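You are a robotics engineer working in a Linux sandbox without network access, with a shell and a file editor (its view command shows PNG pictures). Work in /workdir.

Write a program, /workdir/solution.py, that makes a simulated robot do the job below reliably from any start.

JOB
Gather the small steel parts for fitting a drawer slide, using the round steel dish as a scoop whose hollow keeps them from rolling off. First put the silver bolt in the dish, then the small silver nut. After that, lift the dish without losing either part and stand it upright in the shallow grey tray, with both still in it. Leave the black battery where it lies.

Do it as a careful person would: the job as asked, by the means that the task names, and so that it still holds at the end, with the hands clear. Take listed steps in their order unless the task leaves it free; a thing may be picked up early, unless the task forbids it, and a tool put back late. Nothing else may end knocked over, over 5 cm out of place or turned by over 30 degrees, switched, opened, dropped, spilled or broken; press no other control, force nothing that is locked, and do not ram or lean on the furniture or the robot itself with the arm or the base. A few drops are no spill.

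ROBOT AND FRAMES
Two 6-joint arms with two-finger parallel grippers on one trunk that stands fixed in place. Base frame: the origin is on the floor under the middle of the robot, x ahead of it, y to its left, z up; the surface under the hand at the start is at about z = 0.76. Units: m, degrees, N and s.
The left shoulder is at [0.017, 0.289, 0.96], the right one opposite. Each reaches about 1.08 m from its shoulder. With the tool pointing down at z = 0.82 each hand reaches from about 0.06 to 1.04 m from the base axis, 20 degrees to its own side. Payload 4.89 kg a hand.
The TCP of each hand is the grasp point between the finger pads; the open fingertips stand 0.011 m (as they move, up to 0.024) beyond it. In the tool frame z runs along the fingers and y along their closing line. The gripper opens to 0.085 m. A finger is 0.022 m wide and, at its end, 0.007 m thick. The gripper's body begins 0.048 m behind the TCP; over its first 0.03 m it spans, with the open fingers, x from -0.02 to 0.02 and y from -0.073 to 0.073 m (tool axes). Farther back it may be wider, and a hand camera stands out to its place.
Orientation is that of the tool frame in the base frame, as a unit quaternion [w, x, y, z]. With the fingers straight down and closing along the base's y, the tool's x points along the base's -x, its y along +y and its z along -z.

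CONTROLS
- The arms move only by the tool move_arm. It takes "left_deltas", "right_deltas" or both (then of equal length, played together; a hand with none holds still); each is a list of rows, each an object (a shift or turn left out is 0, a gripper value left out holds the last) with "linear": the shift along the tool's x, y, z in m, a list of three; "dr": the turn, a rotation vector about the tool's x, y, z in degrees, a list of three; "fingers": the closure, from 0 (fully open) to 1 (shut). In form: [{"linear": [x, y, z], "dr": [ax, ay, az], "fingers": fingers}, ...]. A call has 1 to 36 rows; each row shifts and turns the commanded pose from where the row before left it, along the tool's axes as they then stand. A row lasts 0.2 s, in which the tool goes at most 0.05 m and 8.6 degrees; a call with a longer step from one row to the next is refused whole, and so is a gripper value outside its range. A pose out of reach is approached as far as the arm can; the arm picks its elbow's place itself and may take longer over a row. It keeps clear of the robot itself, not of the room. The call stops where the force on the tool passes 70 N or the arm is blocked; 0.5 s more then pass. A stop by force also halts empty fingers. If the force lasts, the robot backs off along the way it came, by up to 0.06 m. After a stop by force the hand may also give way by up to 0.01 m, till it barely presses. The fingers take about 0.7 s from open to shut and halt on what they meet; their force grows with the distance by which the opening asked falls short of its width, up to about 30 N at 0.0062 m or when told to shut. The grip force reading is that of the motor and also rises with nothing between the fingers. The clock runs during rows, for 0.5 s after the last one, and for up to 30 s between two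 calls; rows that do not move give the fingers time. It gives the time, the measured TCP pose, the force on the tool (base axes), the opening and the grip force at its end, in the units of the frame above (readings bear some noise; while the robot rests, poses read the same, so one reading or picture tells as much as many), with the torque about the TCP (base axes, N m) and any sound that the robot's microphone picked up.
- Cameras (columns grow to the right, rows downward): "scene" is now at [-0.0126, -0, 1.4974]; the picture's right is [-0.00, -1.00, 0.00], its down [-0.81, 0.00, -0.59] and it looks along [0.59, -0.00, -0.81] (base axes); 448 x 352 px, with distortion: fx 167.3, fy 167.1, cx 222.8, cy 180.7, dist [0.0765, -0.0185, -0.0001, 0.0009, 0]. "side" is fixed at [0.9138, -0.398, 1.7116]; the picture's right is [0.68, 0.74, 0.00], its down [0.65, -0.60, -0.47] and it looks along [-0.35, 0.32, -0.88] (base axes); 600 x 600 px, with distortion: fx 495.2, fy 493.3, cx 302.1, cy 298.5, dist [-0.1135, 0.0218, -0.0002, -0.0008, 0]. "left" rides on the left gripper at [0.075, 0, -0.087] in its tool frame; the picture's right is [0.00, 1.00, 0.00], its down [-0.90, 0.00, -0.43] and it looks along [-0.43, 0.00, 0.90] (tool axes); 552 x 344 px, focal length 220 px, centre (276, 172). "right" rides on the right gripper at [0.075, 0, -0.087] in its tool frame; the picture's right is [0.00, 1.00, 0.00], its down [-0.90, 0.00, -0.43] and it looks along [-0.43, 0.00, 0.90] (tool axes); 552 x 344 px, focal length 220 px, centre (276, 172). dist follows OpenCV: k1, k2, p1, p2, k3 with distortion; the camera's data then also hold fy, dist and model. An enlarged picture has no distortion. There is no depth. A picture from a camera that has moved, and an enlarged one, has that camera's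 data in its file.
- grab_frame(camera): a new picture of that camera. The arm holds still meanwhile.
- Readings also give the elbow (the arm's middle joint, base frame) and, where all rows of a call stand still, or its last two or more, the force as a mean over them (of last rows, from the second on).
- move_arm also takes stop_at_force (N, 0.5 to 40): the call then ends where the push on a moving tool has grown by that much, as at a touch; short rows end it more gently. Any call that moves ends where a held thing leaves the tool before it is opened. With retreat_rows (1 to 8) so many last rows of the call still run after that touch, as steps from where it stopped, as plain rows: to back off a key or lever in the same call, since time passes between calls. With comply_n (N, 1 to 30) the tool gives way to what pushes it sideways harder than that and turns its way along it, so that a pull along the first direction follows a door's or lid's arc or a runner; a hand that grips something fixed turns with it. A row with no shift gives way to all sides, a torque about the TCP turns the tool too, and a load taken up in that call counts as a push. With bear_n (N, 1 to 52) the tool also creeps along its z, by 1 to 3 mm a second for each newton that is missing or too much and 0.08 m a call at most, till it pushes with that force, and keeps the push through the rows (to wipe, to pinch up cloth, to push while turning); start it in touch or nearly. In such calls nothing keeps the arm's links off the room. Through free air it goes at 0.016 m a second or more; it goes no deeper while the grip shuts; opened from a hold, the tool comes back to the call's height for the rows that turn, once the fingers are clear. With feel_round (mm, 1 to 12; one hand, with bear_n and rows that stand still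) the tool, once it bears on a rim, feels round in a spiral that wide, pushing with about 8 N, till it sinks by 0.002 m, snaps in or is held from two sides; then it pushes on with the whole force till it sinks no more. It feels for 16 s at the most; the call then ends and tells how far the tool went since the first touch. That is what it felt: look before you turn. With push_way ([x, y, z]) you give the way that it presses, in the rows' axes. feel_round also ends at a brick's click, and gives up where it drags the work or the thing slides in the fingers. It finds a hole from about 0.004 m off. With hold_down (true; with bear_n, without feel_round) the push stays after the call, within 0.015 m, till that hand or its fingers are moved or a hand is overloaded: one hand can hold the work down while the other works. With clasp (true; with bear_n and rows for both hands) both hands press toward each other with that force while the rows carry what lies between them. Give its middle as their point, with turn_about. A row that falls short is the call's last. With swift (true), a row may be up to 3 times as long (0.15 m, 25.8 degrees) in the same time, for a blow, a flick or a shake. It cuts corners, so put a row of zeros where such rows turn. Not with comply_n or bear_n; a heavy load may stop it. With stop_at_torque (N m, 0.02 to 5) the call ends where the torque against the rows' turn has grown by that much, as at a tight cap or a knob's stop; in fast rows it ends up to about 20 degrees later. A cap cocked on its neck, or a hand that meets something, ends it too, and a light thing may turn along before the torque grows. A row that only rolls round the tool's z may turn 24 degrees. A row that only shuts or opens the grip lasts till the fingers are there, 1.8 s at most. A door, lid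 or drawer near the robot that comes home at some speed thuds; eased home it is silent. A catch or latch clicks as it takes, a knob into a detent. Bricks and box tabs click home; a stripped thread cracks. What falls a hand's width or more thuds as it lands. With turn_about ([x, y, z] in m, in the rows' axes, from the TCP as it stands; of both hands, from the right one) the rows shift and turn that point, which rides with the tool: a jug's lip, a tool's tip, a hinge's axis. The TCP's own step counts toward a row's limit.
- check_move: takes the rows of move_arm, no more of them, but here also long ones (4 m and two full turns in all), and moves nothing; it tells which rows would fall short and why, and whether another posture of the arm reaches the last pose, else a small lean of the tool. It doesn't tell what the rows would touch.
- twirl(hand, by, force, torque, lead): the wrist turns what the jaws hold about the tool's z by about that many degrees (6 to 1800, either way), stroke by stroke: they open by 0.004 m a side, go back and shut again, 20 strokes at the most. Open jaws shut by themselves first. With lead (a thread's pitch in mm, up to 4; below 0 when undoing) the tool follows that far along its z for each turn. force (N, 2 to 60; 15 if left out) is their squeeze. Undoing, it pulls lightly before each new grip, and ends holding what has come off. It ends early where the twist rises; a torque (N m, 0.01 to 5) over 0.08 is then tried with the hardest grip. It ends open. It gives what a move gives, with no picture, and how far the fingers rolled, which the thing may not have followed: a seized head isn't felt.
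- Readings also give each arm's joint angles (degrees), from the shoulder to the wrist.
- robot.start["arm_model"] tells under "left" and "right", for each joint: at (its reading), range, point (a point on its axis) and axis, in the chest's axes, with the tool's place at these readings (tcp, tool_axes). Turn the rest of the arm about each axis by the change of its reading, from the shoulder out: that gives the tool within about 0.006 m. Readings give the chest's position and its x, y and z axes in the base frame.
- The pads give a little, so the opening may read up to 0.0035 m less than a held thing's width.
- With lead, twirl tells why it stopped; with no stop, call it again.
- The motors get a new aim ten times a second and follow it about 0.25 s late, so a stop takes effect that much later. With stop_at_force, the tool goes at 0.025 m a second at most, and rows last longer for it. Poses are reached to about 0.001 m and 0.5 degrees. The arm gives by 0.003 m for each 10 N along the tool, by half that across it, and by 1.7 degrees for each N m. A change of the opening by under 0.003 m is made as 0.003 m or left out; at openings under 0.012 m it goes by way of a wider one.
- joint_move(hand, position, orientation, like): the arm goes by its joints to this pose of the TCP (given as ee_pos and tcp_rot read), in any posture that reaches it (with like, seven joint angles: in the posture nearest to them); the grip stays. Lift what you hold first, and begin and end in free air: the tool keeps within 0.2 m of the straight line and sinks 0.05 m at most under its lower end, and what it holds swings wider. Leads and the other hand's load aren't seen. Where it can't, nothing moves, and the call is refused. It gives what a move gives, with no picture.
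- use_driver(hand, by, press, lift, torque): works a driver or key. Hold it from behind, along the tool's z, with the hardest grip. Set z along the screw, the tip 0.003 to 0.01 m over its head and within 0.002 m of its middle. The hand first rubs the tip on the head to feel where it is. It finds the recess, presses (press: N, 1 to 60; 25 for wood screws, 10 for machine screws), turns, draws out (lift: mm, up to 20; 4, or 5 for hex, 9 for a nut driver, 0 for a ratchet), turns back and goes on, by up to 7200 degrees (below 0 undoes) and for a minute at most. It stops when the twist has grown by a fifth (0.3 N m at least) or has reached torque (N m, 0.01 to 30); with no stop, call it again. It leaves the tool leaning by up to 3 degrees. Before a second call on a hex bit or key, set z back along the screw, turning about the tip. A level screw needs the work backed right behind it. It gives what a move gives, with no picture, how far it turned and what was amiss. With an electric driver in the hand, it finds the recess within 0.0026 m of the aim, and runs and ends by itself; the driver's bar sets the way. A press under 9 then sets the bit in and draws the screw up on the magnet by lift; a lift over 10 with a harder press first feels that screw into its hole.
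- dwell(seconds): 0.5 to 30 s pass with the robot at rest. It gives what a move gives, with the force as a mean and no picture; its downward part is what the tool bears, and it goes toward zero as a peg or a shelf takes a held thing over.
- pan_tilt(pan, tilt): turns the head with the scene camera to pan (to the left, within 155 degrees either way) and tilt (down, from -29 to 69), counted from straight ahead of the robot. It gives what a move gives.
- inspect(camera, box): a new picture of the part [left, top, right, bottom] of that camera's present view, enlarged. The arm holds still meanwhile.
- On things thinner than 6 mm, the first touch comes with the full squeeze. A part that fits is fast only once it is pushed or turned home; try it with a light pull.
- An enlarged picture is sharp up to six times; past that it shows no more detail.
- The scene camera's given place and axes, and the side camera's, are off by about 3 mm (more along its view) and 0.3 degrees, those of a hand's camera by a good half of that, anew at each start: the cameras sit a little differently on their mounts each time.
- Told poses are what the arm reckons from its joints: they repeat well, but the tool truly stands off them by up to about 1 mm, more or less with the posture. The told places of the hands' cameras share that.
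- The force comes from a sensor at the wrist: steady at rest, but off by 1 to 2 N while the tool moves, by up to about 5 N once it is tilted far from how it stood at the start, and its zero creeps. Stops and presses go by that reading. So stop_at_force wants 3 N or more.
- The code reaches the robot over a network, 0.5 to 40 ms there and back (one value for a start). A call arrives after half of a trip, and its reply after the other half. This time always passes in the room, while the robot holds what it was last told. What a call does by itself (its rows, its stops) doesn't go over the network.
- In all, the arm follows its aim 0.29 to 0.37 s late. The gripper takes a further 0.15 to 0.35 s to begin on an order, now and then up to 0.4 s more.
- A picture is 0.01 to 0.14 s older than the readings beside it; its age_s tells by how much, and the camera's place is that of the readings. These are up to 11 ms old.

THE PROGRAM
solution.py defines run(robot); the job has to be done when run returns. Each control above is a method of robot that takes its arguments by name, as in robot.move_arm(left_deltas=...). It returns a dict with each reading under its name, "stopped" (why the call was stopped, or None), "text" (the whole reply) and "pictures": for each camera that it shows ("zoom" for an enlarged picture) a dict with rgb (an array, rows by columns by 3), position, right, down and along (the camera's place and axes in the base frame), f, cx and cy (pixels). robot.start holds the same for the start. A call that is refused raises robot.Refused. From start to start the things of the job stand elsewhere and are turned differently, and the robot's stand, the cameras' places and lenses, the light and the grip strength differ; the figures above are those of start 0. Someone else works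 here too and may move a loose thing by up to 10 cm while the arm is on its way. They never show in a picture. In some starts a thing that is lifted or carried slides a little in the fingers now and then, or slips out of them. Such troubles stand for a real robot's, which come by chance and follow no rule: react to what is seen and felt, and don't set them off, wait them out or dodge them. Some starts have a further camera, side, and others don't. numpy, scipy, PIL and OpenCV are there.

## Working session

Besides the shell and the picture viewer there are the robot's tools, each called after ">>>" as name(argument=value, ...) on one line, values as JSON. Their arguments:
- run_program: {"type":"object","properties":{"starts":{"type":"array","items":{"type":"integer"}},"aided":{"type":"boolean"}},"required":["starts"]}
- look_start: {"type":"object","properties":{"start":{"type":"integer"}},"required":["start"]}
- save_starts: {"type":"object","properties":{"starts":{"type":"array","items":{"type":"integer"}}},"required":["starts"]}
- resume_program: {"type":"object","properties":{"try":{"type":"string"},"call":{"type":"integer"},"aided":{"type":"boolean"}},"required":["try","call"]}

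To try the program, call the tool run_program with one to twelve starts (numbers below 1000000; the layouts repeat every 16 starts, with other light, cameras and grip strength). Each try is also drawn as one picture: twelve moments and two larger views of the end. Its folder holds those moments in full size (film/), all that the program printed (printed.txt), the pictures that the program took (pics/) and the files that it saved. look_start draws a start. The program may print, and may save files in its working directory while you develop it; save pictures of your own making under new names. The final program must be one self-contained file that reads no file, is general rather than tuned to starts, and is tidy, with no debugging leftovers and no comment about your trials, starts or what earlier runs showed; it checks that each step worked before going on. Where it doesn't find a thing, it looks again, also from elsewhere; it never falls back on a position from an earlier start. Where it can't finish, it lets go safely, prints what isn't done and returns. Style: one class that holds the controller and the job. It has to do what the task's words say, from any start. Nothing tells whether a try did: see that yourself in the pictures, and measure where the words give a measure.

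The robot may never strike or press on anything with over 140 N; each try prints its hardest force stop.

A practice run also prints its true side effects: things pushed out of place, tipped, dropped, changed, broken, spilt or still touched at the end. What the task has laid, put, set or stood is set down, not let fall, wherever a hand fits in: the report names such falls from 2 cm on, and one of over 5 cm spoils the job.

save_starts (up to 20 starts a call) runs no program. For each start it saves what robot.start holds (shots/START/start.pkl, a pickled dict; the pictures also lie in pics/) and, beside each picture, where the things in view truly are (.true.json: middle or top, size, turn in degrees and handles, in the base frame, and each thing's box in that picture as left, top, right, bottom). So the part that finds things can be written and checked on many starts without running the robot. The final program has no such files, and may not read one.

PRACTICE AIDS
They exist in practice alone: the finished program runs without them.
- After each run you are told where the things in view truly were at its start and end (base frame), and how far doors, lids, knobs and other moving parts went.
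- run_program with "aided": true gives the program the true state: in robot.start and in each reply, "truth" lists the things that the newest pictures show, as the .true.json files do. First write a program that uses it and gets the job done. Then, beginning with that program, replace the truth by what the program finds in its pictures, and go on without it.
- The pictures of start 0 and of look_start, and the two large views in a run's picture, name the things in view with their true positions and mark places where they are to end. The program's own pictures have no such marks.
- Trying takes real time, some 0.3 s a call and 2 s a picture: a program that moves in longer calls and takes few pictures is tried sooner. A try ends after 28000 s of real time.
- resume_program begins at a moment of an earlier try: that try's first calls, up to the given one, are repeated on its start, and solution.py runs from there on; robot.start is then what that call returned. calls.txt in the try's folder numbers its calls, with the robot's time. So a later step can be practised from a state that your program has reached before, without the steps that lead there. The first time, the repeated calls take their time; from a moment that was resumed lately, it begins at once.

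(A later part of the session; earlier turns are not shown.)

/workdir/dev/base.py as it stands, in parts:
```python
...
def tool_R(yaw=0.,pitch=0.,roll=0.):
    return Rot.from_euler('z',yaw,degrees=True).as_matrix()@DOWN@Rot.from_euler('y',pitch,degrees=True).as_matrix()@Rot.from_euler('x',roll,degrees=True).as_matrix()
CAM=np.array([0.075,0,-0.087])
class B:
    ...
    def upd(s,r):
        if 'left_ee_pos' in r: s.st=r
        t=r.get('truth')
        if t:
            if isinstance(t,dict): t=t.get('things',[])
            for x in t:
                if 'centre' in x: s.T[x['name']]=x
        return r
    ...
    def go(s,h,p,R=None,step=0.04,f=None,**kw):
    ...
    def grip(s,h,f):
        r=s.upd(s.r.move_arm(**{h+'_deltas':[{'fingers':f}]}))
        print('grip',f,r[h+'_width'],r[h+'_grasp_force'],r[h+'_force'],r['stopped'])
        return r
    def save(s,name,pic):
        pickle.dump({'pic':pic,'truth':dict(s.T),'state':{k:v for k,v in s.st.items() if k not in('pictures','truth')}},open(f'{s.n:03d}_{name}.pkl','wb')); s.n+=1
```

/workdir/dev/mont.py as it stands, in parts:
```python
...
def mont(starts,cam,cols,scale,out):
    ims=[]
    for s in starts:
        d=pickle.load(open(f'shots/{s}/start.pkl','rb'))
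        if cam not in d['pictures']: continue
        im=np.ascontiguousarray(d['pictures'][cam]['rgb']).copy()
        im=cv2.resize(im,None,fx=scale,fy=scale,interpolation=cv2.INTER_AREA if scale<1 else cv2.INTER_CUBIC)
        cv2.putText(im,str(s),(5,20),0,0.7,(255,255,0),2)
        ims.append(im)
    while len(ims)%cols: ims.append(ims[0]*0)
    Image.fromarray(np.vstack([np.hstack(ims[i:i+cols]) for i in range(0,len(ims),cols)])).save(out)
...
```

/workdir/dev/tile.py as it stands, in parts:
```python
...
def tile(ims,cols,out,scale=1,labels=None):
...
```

>>> run_program(starts=[7,14], aided=true)

```text
start 7: the program ran to its end; ended at 100 s after 86 calls; force stops 0; side effects: none; picture: runs/005_start7/film.png
truly, at the start (base frame, m): bolt middle [0.417, 0.034, 0.769], turned -22.0 degrees; steel dish middle [0.534, 0.2, 0.784], turned 109.0 degrees; nut middle [0.447, -0.109, 0.764], turned -31.0 degrees; bench tray top [0.854, 0.444, 0.763], turned 166.0 degrees; bench tray middle [0.854, 0.444, 0.771], turned 166.0 degrees; battery middle [0.73, 0.16, 0.767], turned -90.0 degrees
truly, at the end (base frame, m): bolt middle [0.529, 0.257, 0.773], turned -15.0 degrees; steel dish middle [0.535, 0.285, 0.784], turned 102.0 degrees; nut middle [0.537, 0.273, 0.768], turned 88.0 degrees; bench tray top [0.854, 0.444, 0.763], turned 166.0 degrees; battery middle [0.73, 0.16, 0.767], turned -90.0 degrees; old tape strip middle [0.623, -0.485, 0.763]; bench tray middle [0.854, 0.444, 0.771], turned 166.0 degrees
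t [0.534  0.2805 0.799 ] err [ 0.7 -1.9 42.3] stopped in row 3 (left hand): the force on the tool changed by as much [0.9, -2.4, 5.5] 0.0064 
grip 0.7 0.026 0.4 [0.4, -0.3, 0.0] None
go left [0.534  0.2694 0.8882] err [-1.3  0.2 -3.9]  [0.5, -0.3, 0.0] 0.026 
     [('bolt', [0.528, 0.214, 0.773], -15.0, 0), ('nut', [0.534, 0.231, 0.768], 86.0, 0), ('steel dish', [0.534, 0.242, 0.784], 103.0, 0)]
TILT 15 axis [ 0.          0.25881905 -0.96592583]
go left [0.534  0.2828 0.8863] err [ 1.  -0.2  0.7]  [0.6, -0.5, 0.0] 0.026 
go left [0.534  0.3035 0.809 ] err [0.8 0.2 0.3]  [0.7, -0.7, 0.5] 0.026 
grip 1.0 0.0156 40.1 [-0.1, -1.4, 6.7] None
[-0.65, 0.19, -0.04]
     [('bolt', [0.529, 0.222, 0.773], -15.0, 1), ('nut', [0.535, 0.238, 0.769], 86.0, 1), ('steel dish', [0.534, 0.249, 0.785], 102.0, 1)]
go left [0.534  0.3035 0.839 ] err [-0.2 -1.1 -0.3]  [0.2, -2.9, 5.3] 0.01 
[-0.51, 0.15, 0.01]
     [('bolt', [0.528, 0.232, 0.776], -14.0, 18), ('nut', [0.534, 0.248, 0.776], 86.0, 18), ('steel dish', [0.533, 0.254, 0.795], 103.0, 18)]
go left [0.534  0.3035 0.799 ] err [ 0.5 -2.2 41.2] stopped in row 3 (left hand): the force on the tool changed by as much [0.5, -2.1, 5.4] 0.0092 
grip 0.7 0.0252 0.1 [0.8, 0.0, 0.5] None
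go left [0.534  0.2828 0.8863] err [-0.9  0.2 -2.5]  [0.6, -0.4, 0.7] 0.0252 
     [('bolt', [0.529, 0.235, 0.773], -15.0, 0), ('nut', [0.535, 0.25, 0.768], 86.0, 0), ('steel dish', [0.534, 0.262, 0.784], 102.0, 0)]
TILT 22 axis [ 0.          0.37460659 -0.92718385]
go left [0.534  0.2935 0.8832] err [-0.6  0.1 -0.6]  [1.2, -0.7, 0.6] 0.0252 
go left [0.534  0.3235 0.809 ] err [ 0.  -0.2 -0.1]  [0.7, -1.0, 0.8] 0.0252 
grip 1.0 0.0179 39.9 [0.7, 0.2, 8.3] None
[-0.69, 0.26, 0.03]
     [('bolt', [0.529, 0.243, 0.773], -15.0, 1), ('nut', [0.536, 0.258, 0.769], 87.0, 1), ('steel dish', [0.535, 0.27, 0.785], 102.0, 1)]
go left [0.534  0.3235 0.839 ] err [-0.5 -0.7 -1.7]  [1.1, -2.6, 4.9] 0.0123 
[-0.54, 0.21, 0.08]
     [('bolt', [0.529, 0.253, 0.776], -14.0, 17), ('nut', [0.536, 0.268, 0.775], 87.0, 17), ('steel dish', [0.534, 0.276, 0.795], 104.0, 17)]
go left [0.534  0.3235 0.799 ] err [ 0.3 -1.4 40.2] stopped in row 3 (left hand): the force on the tool changed by as much [0.7, -2.1, 5.3] 0.0116 
grip 0.7 0.026 0.0 [0.8, -0.7, 0.2] None
go left [0.534  0.2935 0.8832] err [-1.   0.8 -2.9]  [0.9, -0.4, 0.3] 0.026 
     [('bolt', [0.529, 0.257, 0.773], -15.0, 0), ('nut', [0.537, 0.273, 0.768], 88.0, 0), ('steel dish', [0.535, 0.285, 0.784], 102.0, 0)]

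start 14: the program ran to its end; ended at 102 s after 86 calls; force stops 0; side effects: none; picture: runs/005_start14/film.png
truly, at the start (base frame, m): bolt middle [0.485, -0.013, 0.769], turned -151.0 degrees; steel dish middle [0.724, -0.05, 0.784], turned 91.0 degrees; nut middle [0.499, -0.13, 0.764], turned 7.0 degrees; bench tray top [0.787, 0.413, 0.763], turned 47.0 degrees; bench tray middle [0.787, 0.413, 0.771], turned 47.0 degrees; old tape strip middle [0.623, -0.535, 0.763]; battery middle [0.73, 0.096, 0.767], turned -90.0 degrees
truly, at the end (base frame, m): bolt middle [0.718, 0.013, 0.774], turned 164.0 degrees; steel dish middle [0.727, 0.038, 0.789], turned 83.0 degrees; nut middle [0.728, 0.025, 0.771], turned 83.0 degrees; bench tray top [0.787, 0.413, 0.763], turned 47.0 degrees; battery middle [0.73, 0.111, 0.767], turned -88.0 degrees; old tape strip middle [0.623, -0.535, 0.763]; bench tray middle [0.787, 0.413, 0.771], turned 47.0 degrees
 [0.725  0.0335 0.799 ] err [ 1.2 -2.2 42.8] stopped in row 3 (left hand): the force on the tool changed by as much [0.1, -1.9, 4.3] 0.0089 
grip 0.7 0.0252 0.2 [0.6, 0.3, -0.7] None
go left [0.725  0.0224 0.8882] err [-0.4  0.8 -5. ]  [0.1, 0.3, -1.0] 0.0252 
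     [('bolt', [0.722, -0.027, 0.773], 167.0, 0), ('nut', [0.73, -0.015, 0.768], 88.0, 0), ('steel dish', [0.728, -0.001, 0.784], 87.0, 0)]
TILT 15 axis [ 0.          0.25881905 -0.96592583]
go left [0.728  0.0398 0.8863] err [-0.5 -0.1  0.5]  [0.7, -0.2, -1.1] 0.0252 
go left [0.728  0.0605 0.809 ] err [0.  0.7 0.5]  [0.2, -0.6, 0.0] 0.0257 
grip 1.0 0.018 27.6 [0.6, 0.2, 3.5] None
[-0.42, 0.09, 0.0]
     [('bolt', [0.722, -0.02, 0.773], 167.0, 1), ('nut', [0.731, -0.007, 0.768], 87.0, 1), ('steel dish', [0.728, 0.006, 0.785], 87.0, 1)]
go left [0.728  0.0605 0.839 ] err [ 0.  -0.7 -0.8]  [0.8, -1.1, 1.4] 0.0127 
[-0.38, 0.08, 0.02]
     [('bolt', [0.721, -0.011, 0.776], 168.0, 17), ('nut', [0.729, 0.002, 0.775], 87.0, 17), ('steel dish', [0.727, 0.011, 0.795], 86.0, 17)]
go left [0.728  0.0605 0.799 ] err [ 0.4 -1.3 40.5] stopped in row 3 (left hand): the force on the tool changed by as much [0.1, -1.1, 1.7] 0.0125 
grip 0.7 0.0252 0.5 [0.6, 0.7, -1.4] None
go left [0.728  0.0398 0.8863] err [-1.2 -0.2  0.3]  [0.5, 0.3, -1.4] 0.0252 
     [('bolt', [0.72, -0.008, 0.773], 167.0, 4), ('nut', [0.73, 0.005, 0.77], 86.0, 4), ('steel dish', [0.727, 0.018, 0.787], 86.0, 4)]
TILT 22 axis [ 0.          0.37460659 -0.92718385]
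go left [0.727  0.0495 0.8832] err [ 0.7 -0.2  0.5]  [0.8, -0.1, -2.4] 0.0252 
go left [0.727  0.0795 0.809 ] err [ 0.4 -0.4  0.3]  [0.5, -0.5, -0.6] 0.0252 
grip 1.0 0.0204 27.9 [0.7, -1.2, 2.7] None
[-0.38, 0.11, 0.01]
     [('bolt', [0.72, 0.0, 0.773], 166.0, 1), ('nut', [0.73, 0.012, 0.768], 85.0, 1), ('steel dish', [0.728, 0.026, 0.785], 85.0, 1)]
go left [0.727  0.0795 0.839 ] err [-0.2  0.1 -0.7]  [0.8, -1.2, 1.0] 0.0144 
[-0.26, 0.09, 0.03]
     [('bolt', [0.718, 0.011, 0.776], 166.0, 16), ('nut', [0.728, 0.023, 0.775], 84.0, 16), ('steel dish', [0.726, 0.033, 0.795], 84.0, 16)]
go left [0.727  0.0795 0.799 ] err [ 0.2 -0.2 40.3] stopped in row 3 (left hand): the force on the tool changed by as much [0.7, -0.8, 0.9] 0.0139 
grip 0.7 0.0259 0.0 [0.8, 0.4, -1.6] None
go left [0.727  0.0495 0.8832] err [-0.5 -0.1  0.3]  [0.9, 0.7, -1.1] 0.0259 
     [('bolt', [0.718, 0.013, 0.774], 164.0, 7), ('nut', [0.728, 0.025, 0.771], 83.0, 7), ('steel dish', [0.727, 0.038, 0.789], 83.0, 7)]
```

```bash
cd /workdir/runs; grep -v "^go.*\]  \[" 005_start7/printed.txt | cut -c1-190 | head -42; grep -c "left the tool" 005_start*/printed.txt; grep -n "" 005_start7/calls.txt | sed -n 44,52p;  grep -n "0.45 -0.35" 005_start7/printed.txt
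```

```text
     [('bolt', [0.417, 0.034, 0.769], -22.0, 0), ('nut', [0.447, -0.109, 0.764], -31.0, 0), ('steel dish', [0.534, 0.2, 0.784], 109.0, 0)]
go right [0.417 0.034 0.775] err [0.9 0.3 7.8] stopped in row 7 (right hand): the force on the tool changed by as muc [-0.5, -0.5, 1.9] 0.0384 
grip 1.0 0.0096 39.9 [-0.3, 0.1, 0.1] None
     [('bolt', [0.416, 0.033, 0.794], -23.0, 1), ('nut', [0.447, -0.109, 0.764], -31.0, 0), ('steel dish', [0.534, 0.2, 0.784], 109.0, 0)]
     [('bolt', [0.416, 0.033, 0.829], -23.0, 1), ('nut', [0.447, -0.109, 0.764], -31.0, 0), ('steel dish', [0.534, 0.2, 0.784], 109.0, 0)]
     [('bolt', [0.534, 0.194, 0.828], -1.0, 1), ('nut', [0.447, -0.109, 0.764], -31.0, 0), ('steel dish', [0.534, 0.2, 0.784], 109.0, 0)]
go right [0.534  0.194  0.7817] err [0.2 0.2 7.2] stopped in row 9 (right hand): the force on the tool changed by as muc [-0.1, 0.2, 1.3] 0.0096 
z diff 0.0042000000000000925
     [('bolt', [0.534, 0.194, 0.773], -1.0, 1), ('nut', [0.447, -0.109, 0.764], -31.0, 0), ('steel dish', [0.534, 0.2, 0.784], 109.0, 0)]
grip 0.7929411764705883 0.0179 0.0 [-0.4, 0.0, 0.9] None
     [('bolt', [0.534, 0.194, 0.773], -1.0, 0), ('nut', [0.447, -0.109, 0.764], -31.0, 0), ('steel dish', [0.534, 0.2, 0.784], 109.0, 0)]
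     [('bolt', [0.534, 0.194, 0.773], -1.0, 0), ('nut', [0.447, -0.109, 0.764], -31.0, 0), ('steel dish', [0.534, 0.2, 0.784], 109.0, 0)]
go right [ 0.447 -0.109  0.775] err [0.8 0.9 7.7] stopped in row 6 (right hand): the force on the tool changed by as muc [-1.0, 0.1, 1.6] 0.038 
grip 1.0 0.016 40.0 [-0.2, 0.8, 0.1] None
     [('bolt', [0.534, 0.194, 0.773], -1.0, 0), ('nut', [0.447, -0.109, 0.789], -31.0, 0), ('steel dish', [0.534, 0.2, 0.784], 109.0, 0)]
     [('bolt', [0.534, 0.194, 0.773], -1.0, 0), ('nut', [0.446, -0.109, 0.824], -31.0, 0), ('steel dish', [0.534, 0.2, 0.784], 109.0, 0)]
     [('bolt', [0.534, 0.194, 0.773], -1.0, 0), ('nut', [0.535, 0.219, 0.823], 90.0, 0), ('steel dish', [0.534, 0.2, 0.784], 109.0, 0)]
go right [0.534  0.218  0.7818] err [ 0.1 -0.3  7.2] stopped in row 9 (right hand): the force on the tool changed by as muc [-0.3, 0.2, 1.2] 0.016 
z diff 0.0041999999999999815
     [('bolt', [0.534, 0.194, 0.773], -1.0, 0), ('nut', [0.534, 0.218, 0.768], 90.0, 0), ('steel dish', [0.534, 0.2, 0.784], 109.0, 0)]
grip 0.7176470588235294 0.0244 0.1 [-0.2, 0.4, 0.3] None
     [('bolt', [0.534, 0.194, 0.773], -1.0, 0), ('nut', [0.534, 0.218, 0.768], 90.0, 0), ('steel dish', [0.534, 0.2, 0.784], 109.0, 0)]
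TILT 0 axis [ 0.  0. -1.]
grip 1.0 0.0123 40.2 [1.0, -0.3, 6.5] None
[-0.74, 0.04, 0.05]
     [('bolt', [0.534, 0.196, 0.774], -2.0, 2), ('nut', [0.534, 0.22, 0.769], 89.0, 2), ('steel dish', [0.534, 0.202, 0.785], 108.0, 2)]
[-0.38, 0.08, -0.02]
     [('bolt', [0.531, 0.201, 0.78], -7.0, 18), ('nut', [0.531, 0.228, 0.784], 89.0, 18), ('steel dish', [0.531, 0.21, 0.796], 109.0, 18)]
go left [0.534  0.2615 0.799 ] err [-1.2  0.4 38.6] stopped in row 2 (left hand): the force on the tool changed by as much [0.4, -1.1, 1.5] 0.0075 
grip 0.7 0.0252 0.1 [0.5, 0.1, -0.5] None
     [('bolt', [0.529, 0.192, 0.773], -14.0, 0), ('nut', [0.534, 0.207, 0.768], 86.0, 0), ('steel dish', [0.534, 0.219, 0.784], 104.0, 0)]
TILT 8 axis [ 0.          0.1391731  -0.99026807]
grip 1.0 0.0137 40.0 [-0.5, 0.5, 7.0] None
[-0.68, 0.13, -0.04]
     [('bolt', [0.528, 0.197, 0.773], -15.0, 1), ('nut', [0.533, 0.212, 0.769], 85.0, 1), ('steel dish', [0.533, 0.223, 0.785], 103.0, 1)]
[-0.68, 0.13, 0.04]
     [('bolt', [0.528, 0.208, 0.776], -14.0, 19), ('nut', [0.533, 0.222, 0.776], 85.0, 19), ('steel dish', [0.533, 0.23, 0.796], 104.0, 19)]
go left [0.534  0.2805 0.799 ] err [ 0.7 -1.9 42.3] stopped in row 3 (left hand): the force on the tool changed by as much [0.9, -2.4, 5.5] 0.0064 
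grip 0.7 0.026 0.4 [0.4, -0.3, 0.0] None
     [('bolt', [0.528, 0.214, 0.773], -15.0, 0), ('nut', [0.534, 0.231, 0.768], 86.0, 0), ('steel dish', [0.534, 0.242, 0.784], 103.0, 0)]
TILT 15 axis [ 0.          0.25881905 -0.96592583]
grip 1.0 0.0156 40.1 [-0.1, -1.4, 6.7] None
005_start14/printed.txt:0
005_start7/printed.txt:0
44:44 57.0 s move_arm
45:45 58.5 s move_arm
46:46 58.5 s grab_frame
47:47 59.8 s move_arm
48:48 59.8 s grab_frame
49:49 59.8 s inspect
50:50 60.7 s move_arm
51:51 62.0 s move_arm
52:52 63.0 s move_arm
44:go right [ 0.45 -0.35  1.05] err [-0.3 -0.1 -0.7]  [-0.1, 0.4, -0.1] 0.0244 
```

```bash
cd /workdir; grep -n "" runs/005_start14/calls.txt | sed -n 38,45p; cat > dev/ex3.py <<'E'
def proj(p,P):
    d=np.array(P)-p['position']; z=d@p['along']
    return np.array([p['cx']+p['f']*(d@p['right'])/z,p['cy']+p['f']*(d@p['down'])/z])
def run(robot):
    b=B(robot); h='left'
    def tr(ns=('steel dish',)):
        b.upd(robot.grab_frame(camera=h))
        print('    ',[(n,b.T[n]['centre'],b.T[n]['yaw'],b.T[n]['tilt'],b.T[n]['foot_top_z']) for n in ns], b.st[h+'_width'],b.st[h+'_force'],b.st[h+'_wrist_torque'])
    b.go('right',[0.45,-0.35,1.05],tool_R())
    b.go(h,[0.6,0.1,1.0],tool_R()); tr()
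    for tilt,dep in ((12,0.0),(16,0.0),(20,0.0),(16,-0.008),(16,0.006),(24,0.0)):
        D=np.array(b.T['steel dish']['centre'])
        R=tool_R(0,0,tilt)
        g=np.array([D[0],D[1]+0.0615,0.809])+R[:,2]*dep
        print('TILT',tilt,dep,'axis',R[:,2])
        b.go(h,g-R[:,2]*0.08,R,f=0.7)
        b.go(h,g,R,step=0.004,stop_at_force=4)
        tr()
        r=b.grip(h,1.0)
        tr()
        r=b.go(h,g+[0,0,0.03],R,step=0.01)
        tr()
        b.upd(robot.dwell(seconds=4)); tr()
        b.go(h,g-[0,0,0.004],R,step=0.003,stop_at_force=3)
        tr()
        b.grip(h,0.7)
        b.go(h,g-R[:,2]*0.08,R)
        tr()
E
cat dev/base.py dev/ex3.py > solution.py
```

```text
38:38 42.0 s grab_frame
39:39 43.4 s move_arm
40:40 45.2 s move_arm
41:41 45.2 s grab_frame
42:42 48.5 s move_arm
43:43 53.2 s move_arm
44:44 59.0 s move_arm
45:45 60.3 s move_arm
```

>>> resume_program(try="005_start14", call=41, aided=true)

```text
start 14: the program ran to its end; ended at 161 s after 87 calls; force stops 0; side effects: none; picture: runs/006_start14/film.png
truly, at the start (base frame, m): bolt middle [0.485, -0.013, 0.769], turned -151.0 degrees; steel dish middle [0.724, -0.05, 0.784], turned 91.0 degrees; nut middle [0.499, -0.13, 0.764], turned 7.0 degrees; bench tray top [0.787, 0.413, 0.763], turned 47.0 degrees; bench tray middle [0.787, 0.413, 0.771], turned 47.0 degrees; old tape strip middle [0.623, -0.535, 0.763]; battery middle [0.73, 0.096, 0.767], turned -90.0 degrees
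truly, at the end (base frame, m): bolt middle [0.731, -0.047, 0.773], turned -166.0 degrees; steel dish middle [0.73, -0.032, 0.784], turned 103.0 degrees; nut middle [0.727, -0.021, 0.768], turned 102.0 degrees; bench tray top [0.787, 0.413, 0.763], turned 47.0 degrees; battery middle [0.73, 0.096, 0.767], turned -90.0 degrees; bench tray middle [0.787, 0.413, 0.771], turned 47.0 degrees; old tape strip middle [0.623, -0.535, 0.763]
-0.3  0.5  0.5]  [-1.2, -0.7, 2.2] 0.0259 
go left [0.729  0.0258 0.8032] err [-0.4 -0.4  0.2]  [-1.1, 0.1, 1.8] 0.0259 
     [('steel dish', [0.729, -0.034, 0.784], 103.0, 0, [0.76, 0.809])] 0.0259 [-1.1, 0.1, 1.8] [0.04, -0.15, 0.04]
grip 1.0 0.0055 26.1 [-1.3, -0.6, 2.1] None
     [('steel dish', [0.729, -0.035, 0.785], 103.0, 0, [0.76, 0.809])] 0.0055 [-1.3, -0.6, 2.1] [-0.02, -0.18, 0.06]
go left [0.729  0.0258 0.8332] err [-0.1  0.7  0.6]  [-1.2, -0.3, 0.0] 0.0055 
     [('steel dish', [0.729, -0.032, 0.81], 103.0, 5, [0.778, 0.841])] 0.0055 [-1.2, -0.3, 0.0] [0.16, -0.18, 0.03]
     [('steel dish', [0.729, -0.032, 0.81], 103.0, 5, [0.778, 0.841])] 0.0055 [-1.2, -0.3, 0.0] [0.15, -0.18, 0.03]
go left [0.729  0.0258 0.7992] err [ 0.2 -0.  12. ] stopped in row 10 (left hand): the force on the tool changed by as muc [-1.3, -0.1, 0.6] 0.0055 
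     [('steel dish', [0.73, -0.032, 0.788], 103.0, 5, [0.757, 0.819])] 0.0055 [-1.3, -0.1, 0.6] [0.08, -0.2, 0.04]
grip 0.7 0.0259 0.1 [-1.2, -0.3, 1.6] None
go left [0.729  0.0479 0.8801] err [-0.9  0.3 -0.3]  [-1.4, -0.5, 0.9] 0.0259 
     [('steel dish', [0.729, -0.031, 0.784], 103.0, 0, [0.76, 0.809])] 0.0259 [-1.4, -0.5, 0.9] [0.09, -0.2, 0.02]
TILT 24 0.0 axis [ 0.         -0.40673664 -0.91354546]
go left [0.729  0.063  0.8821] err [ 0.3 -0.8  0.9]  [-2.3, -0.3, 1.6] 0.0259 
go left [0.729  0.0305 0.809 ] err [0.4 0.9 0.2]  [-1.8, 0.0, 2.4] 0.0259 
     [('steel dish', [0.729, -0.031, 0.784], 103.0, 0, [0.76, 0.809])] 0.0259 [-1.8, 0.0, 2.4] [0.12, -0.23, 0.09]
grip 1.0 0.0055 26.1 [-1.8, -0.1, 2.5] None
     [('steel dish', [0.729, -0.031, 0.785], 103.0, 0, [0.76, 0.809])] 0.0055 [-1.8, -0.1, 2.5] [0.23, -0.25, 0.1]
go left [0.729  0.0305 0.839 ] err [ 0.3  0.7 -0.4]  [-2.1, -1.0, 0.2] 0.0055 
     [('steel dish', [0.729, -0.032, 0.815], 103.0, 1, [0.789, 0.84])] 0.0055 [-2.1, -1.0, 0.2] [0.28, -0.28, 0.11]
     [('steel dish', [0.729, -0.032, 0.815], 103.0, 1, [0.79, 0.84])] 0.0055 [-2.1, -0.9, 0.4] [0.28, -0.29, 0.11]
go left [0.729  0.0305 0.805 ] err [0.6 0.  3.8] stopped in row 12 (left hand): the force on the tool changed by as muc [-2.1, -0.7, 2.8] 0.0055 
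     [('steel dish', [0.73, -0.032, 0.785], 103.0, 1, [0.76, 0.811])] 0.0055 [-2.1, -0.7, 2.8] [0.31, -0.29, 0.14]
grip 0.7 0.0259 0.1 [-2.3, -0.8, 2.3] None
go left [0.729  0.063  0.8821] err [-0.1 -0.3  0. ]  [-2.1, -0.5, 1.3] 0.0259 
     [('steel dish', [0.73, -0.032, 0.784], 103.0, 0, [0.76, 0.809])] 0.0259 [-2.1, -0.5, 1.3] [0.11, -0.29, 0.09]
```

```bash
cd /workdir/runs; grep -v "^go\|^grip" 006_start14/printed.txt | sed "s/'steel dish', //" | cut -c1-150
```

```text
     [([0.724, -0.05, 0.784], 91.0, 0, [0.76, 0.809])] 0.0852 [0.1, 0.4, -0.3] [-0.06, 0.0, -0.03]
TILT 12 0.0 axis [ 0.         -0.20791169 -0.9781476 ]
     [([0.724, -0.05, 0.784], 91.0, 0, [0.76, 0.809])] 0.0259 [-0.7, -0.1, 1.6] [0.04, -0.1, 0.01]
     [([0.725, -0.051, 0.786], 92.0, 2, [0.759, 0.812])] 0.0089 [-2.0, -1.9, 5.5] [-0.43, -0.16, -0.11]
     [([0.724, -0.044, 0.802], 92.0, 12, [0.765, 0.84])] 0.0079 [-1.1, -0.1, -0.3] [0.08, -0.16, 0.0]
     [([0.724, -0.044, 0.802], 92.0, 12, [0.765, 0.84])] 0.0079 [-0.6, -0.4, -0.1] [0.12, -0.09, -0.02]
     [([0.724, -0.045, 0.792], 92.0, 11, [0.755, 0.829])] 0.0079 [-0.7, -0.3, 0.0] [0.14, -0.1, 0.0]
     [([0.724, -0.045, 0.784], 93.0, 0, [0.76, 0.809])] 0.0259 [-1.1, -0.1, 1.3] [0.04, -0.15, 0.0]
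TILT 16 0.0 axis [ 0.         -0.27563736 -0.9612617 ]
     [([0.724, -0.045, 0.784], 93.0, 0, [0.76, 0.809])] 0.0257 [-1.4, -0.6, 2.0] [0.16, -0.19, 0.04]
     [([0.725, -0.045, 0.785], 94.0, 1, [0.76, 0.81])] 0.0079 [-1.9, 0.8, 4.2] [-0.14, -0.17, 0.0]
     [([0.725, -0.043, 0.807], 94.0, 7, [0.774, 0.839])] 0.0079 [-1.2, 0.0, 0.1] [0.1, -0.16, -0.01]
     [([0.725, -0.043, 0.806], 94.0, 8, [0.773, 0.839])] 0.0079 [-1.2, -0.2, 0.1] [0.13, -0.16, 0.0]
     [([0.725, -0.043, 0.789], 94.0, 7, [0.757, 0.821])] 0.0079 [-1.4, -0.2, 0.4] [0.12, -0.2, 0.03]
     [([0.725, -0.043, 0.784], 95.0, 0, [0.76, 0.809])] 0.0257 [-0.9, -0.3, 1.1] [0.08, -0.12, -0.01]
TILT 20 0.0 axis [ 0.         -0.34202014 -0.93969262]
     [([0.725, -0.043, 0.784], 95.0, 0, [0.76, 0.809])] 0.0257 [-1.7, 0.3, 1.9] [0.05, -0.21, 0.07]
     [([0.726, -0.044, 0.785], 97.0, 1, [0.759, 0.811])] 0.0077 [-2.4, -0.3, 2.7] [0.02, -0.29, 0.03]
     [([0.726, -0.043, 0.812], 97.0, 3, [0.783, 0.841])] 0.0072 [-1.6, 0.0, -0.1] [0.12, -0.23, 0.06]
     [([0.726, -0.043, 0.812], 97.0, 3, [0.783, 0.841])] 0.0072 [-1.5, -0.2, 0.1] [0.15, -0.21, 0.06]
     [([0.727, -0.042, 0.786], 98.0, 3, [0.758, 0.814])] 0.0072 [-1.7, -0.4, 0.6] [0.19, -0.23, 0.06]
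     [([0.727, -0.041, 0.784], 98.0, 0, [0.76, 0.809])] 0.0252 [-1.4, -0.3, 1.7] [0.13, -0.2, 0.04]
TILT 16 -0.008 axis [ 0.         -0.27563736 -0.9612617 ]
     [([0.727, -0.041, 0.784], 98.0, 0, [0.76, 0.809])] 0.0252 [-1.5, 0.0, 1.9] [0.04, -0.2, 0.06]
     [([0.729, -0.041, 0.785], 100.0, 1, [0.759, 0.81])] 0.0072 [-1.4, -0.9, 4.0] [-0.18, -0.26, -0.01]
     [([0.73, -0.035, 0.802], 101.0, 12, [0.763, 0.84])] 0.0065 [-0.9, -0.2, 0.2] [0.14, -0.13, 0.0]
     [([0.73, -0.035, 0.802], 101.0, 12, [0.763, 0.841])] 0.0065 [-1.3, 0.1, -0.3] [0.09, -0.17, 0.03]
     [([0.73, -0.035, 0.792], 102.0, 11, [0.754, 0.83])] 0.0065 [-1.1, -0.2, 0.8] [0.07, -0.12, 0.01]
     [([0.729, -0.034, 0.784], 103.0, 0, [0.76, 0.809])] 0.0259 [-1.4, -0.2, 1.1] [0.05, -0.2, 0.04]
TILT 16 0.006 axis [ 0.         -0.27563736 -0.9612617 ]
     [([0.729, -0.034, 0.784], 103.0, 0, [0.76, 0.809])] 0.0259 [-1.1, 0.1, 1.8] [0.04, -0.15, 0.04]
     [([0.729, -0.035, 0.785], 103.0, 0, [0.76, 0.809])] 0.0055 [-1.3, -0.6, 2.1] [-0.02, -0.18, 0.06]
     [([0.729, -0.032, 0.81], 103.0, 5, [0.778, 0.841])] 0.0055 [-1.2, -0.3, 0.0] [0.16, -0.18, 0.03]
     [([0.729, -0.032, 0.81], 103.0, 5, [0.778, 0.841])] 0.0055 [-1.2, -0.3, 0.0] [0.15, -0.18, 0.03]
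     [([0.73, -0.032, 0.788], 103.0, 5, [0.757, 0.819])] 0.0055 [-1.3, -0.1, 0.6] [0.08, -0.2, 0.04]
     [([0.729, -0.031, 0.784], 103.0, 0, [0.76, 0.809])] 0.0259 [-1.4, -0.5, 0.9] [0.09, -0.2, 0.02]
TILT 24 0.0 axis [ 0.         -0.40673664 -0.91354546]
     [([0.729, -0.031, 0.784], 103.0, 0, [0.76, 0.809])] 0.0259 [-1.8, 0.0, 2.4] [0.12, -0.23, 0.09]
     [([0.729, -0.031, 0.785], 103.0, 0, [0.76, 0.809])] 0.0055 [-1.8, -0.1, 2.5] [0.23, -0.25, 0.1]
     [([0.729, -0.032, 0.815], 103.0, 1, [0.789, 0.84])] 0.0055 [-2.1, -1.0, 0.2] [0.28, -0.28, 0.11]
     [([0.729, -0.032, 0.815], 103.0, 1, [0.79, 0.84])] 0.0055 [-2.1, -0.9, 0.4] [0.28, -0.29, 0.11]
     [([0.73, -0.032, 0.785], 103.0, 1, [0.76, 0.811])] 0.0055 [-2.1, -0.7, 2.8] [0.31, -0.29, 0.14]
     [([0.73, -0.032, 0.784], 103.0, 0, [0.76, 0.809])] 0.0259 [-2.1, -0.5, 1.3] [0.11, -0.29, 0.09]
```

```bash
cd /workdir; cat > dev/geo.py <<'E'
import numpy as np,cv2,pickle,json,glob
from PIL import Image
def homog(p,x0,y0,res,z):
    # ortho pixel (col=j along y, row=i along x) -> picture
    K=np.array([[p['f'],0,p['cx']],[0,p.get('fy',p['f']),p['cy']],[0,0,1]])
    R=np.array([p['right'],p['down'],p['along']])
    M=np.array([[0,res,x0-p['position'][0]],[res,0,y0-p['position'][1]],[0,0,z-p['position'][2]]])
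    H=K@R@M
    return np.array([[1,0,-.5],[0,1,-.5],[0,0,1]])@H
def ortho(p,x0,x1,y0,y1,res,z=0.76,img=None):
    H=homog(p,x0,y0,res,z)
    return cv2.warpPerspective(p['rgb'] if img is None else img,H,(int((y1-y0)/res),int((x1-x0)/res)),flags=cv2.INTER_LINEAR|cv2.WARP_INVERSE_MAP)
def loadpic(f):
    p=json.load(open(f[:-4]+'.json')); p={k:(np.array(v) if isinstance(v,list) else v) for k,v in p.items()}
    p['rgb']=np.array(Image.open(f).convert('RGB')); return p
def truth(s):
    T={}
    for s_ in (s%16,s%16+16):
      for f in glob.glob(f'/workdir/shots/{s_}/pics/*.true.json'):
        for t in json.load(open(f))['things']:
            if 'centre' in t: T.setdefault(t['name'],t)
    if s%16==12: T.setdefault('battery',{'centre':[0.82,-0.08,0.767],'yaw':-90})
    return T
E
python3 - <<'E'
import sys; sys.path.insert(0,'dev')
from geo import *; from tile import tile
ims=[]
for s in (0,5,13,7,8,1):
    d=pickle.load(open(f'shots/{s}/start.pkl','rb'))
    o=ortho(d['pictures']['right'],0.2,1.4,-0.9,0.1,0.0025)
    o=(255*(o/255.)**0.7).astype(np.uint8)
    for y in (-0.7,-0.6,-0.5):
        j=int((y+0.9)/0.0025); cv2.line(o,(j,0),(j,25),(255,255,0),1); cv2.putText(o,str(y),(j-12,45),0,0.35,(255,255,0))
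    for x in (0.3,0.4,1.2,1.3):
        i=int((x-0.2)/0.0025); cv2.line(o,(370,i),(399,i),(255,255,0),1); cv2.putText(o,str(x),(345,i),0,0.35,(255,255,0))
    ims.append(o)
tile(ims,6,'v/a.png',0.8,(0,5,13,7,8,1))
E
```

```text
(no output)
```

View /workdir/v/a.png

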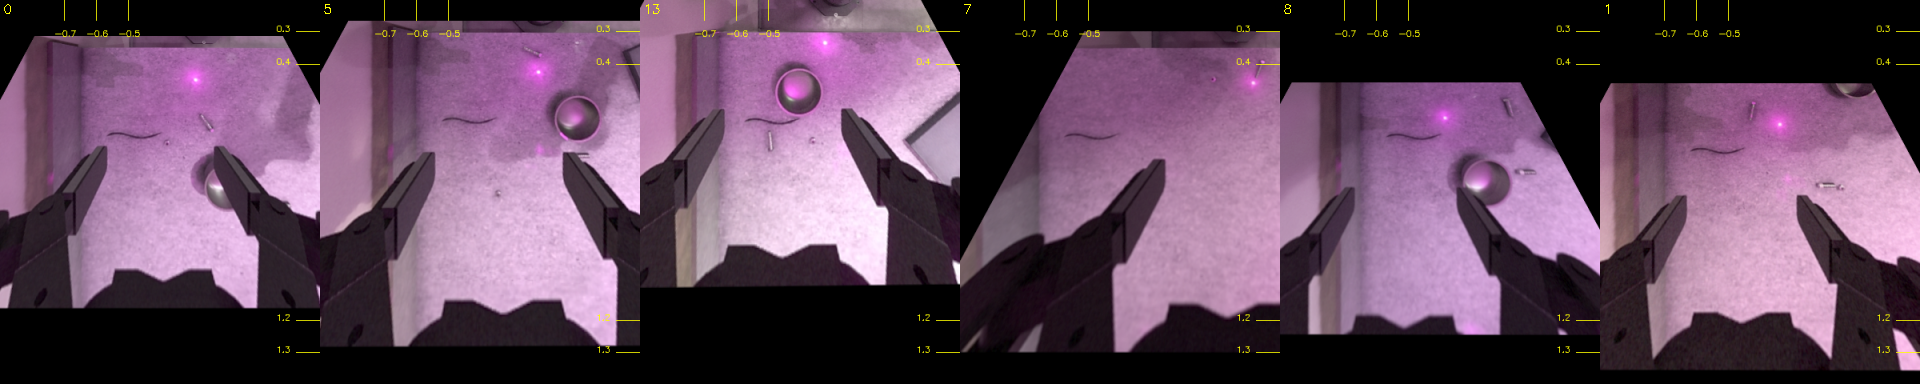

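```bash
cd /workdir; cat > dev/ex4.py <<'E'
import json
def proj(p,P):
    d=np.array(P)-p['position']; z=d@p['along']
    return np.array([p['cx']+p['f']*(d@p['right'])/z,p['cy']+p['f']*(d@p['down'])/z])
def run(robot):
    b=B(robot)
    def look(h,name,boxes):
        r=b.upd(robot.grab_frame(camera=h)); p=r['pictures'][h]; L=[p]
        for box in (boxes(p) if callable(boxes) else boxes):
            L.append(b.upd(robot.inspect(camera=h,box=[int(v) for v in box]))['pictures']['zoom'])
        b.save(name,L)
    tiles=[[c,r,c+184,r+115] for c in (100,268) for r in (0,88)]
    R=tool_R(0,10)
    def at(h,x,y,H,R): return b.go(h,np.array([x,y,0.76+H])-R@CAM,R)
    b.go('right',[0.45,-0.33,1.1],R)
    for x in (0.78,0.46):
        at('left',x,0.3,0.4,R); look('left','survey',tiles)
    b.go('left',[0.4,0.6,1.1],tool_R())
    for x,y in ((0.46,-0.33),(0.78,-0.33),(0.78,0.0),(0.46,0.0)):
        at('right',x,y,0.4,R); look('right','survey',tiles)
    for name in ('bolt','nut','battery','steel dish'):
        if name not in b.T: continue
        c=np.array(b.T[name]['centre'])
        H=0.30 if name=='steel dish' else 0.22
        at('right',c[0],max(c[1],-0.45),H,tool_R())
        def boxes(p):
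            u,v=proj(p,c); w=110 if name=='steel dish' else 64
            h=w*344/552
            v=max(v,h)
            return [[u-w,v-h,u+w,v+h]]
        look('right',name.replace(' ',''),boxes)
    if robot.start['left_ee_pos'][0]*1e4%2<1 or True:
        pass
E
cat dev/base.py dev/ex4.py > solution.py
```

```text
(no output)
```

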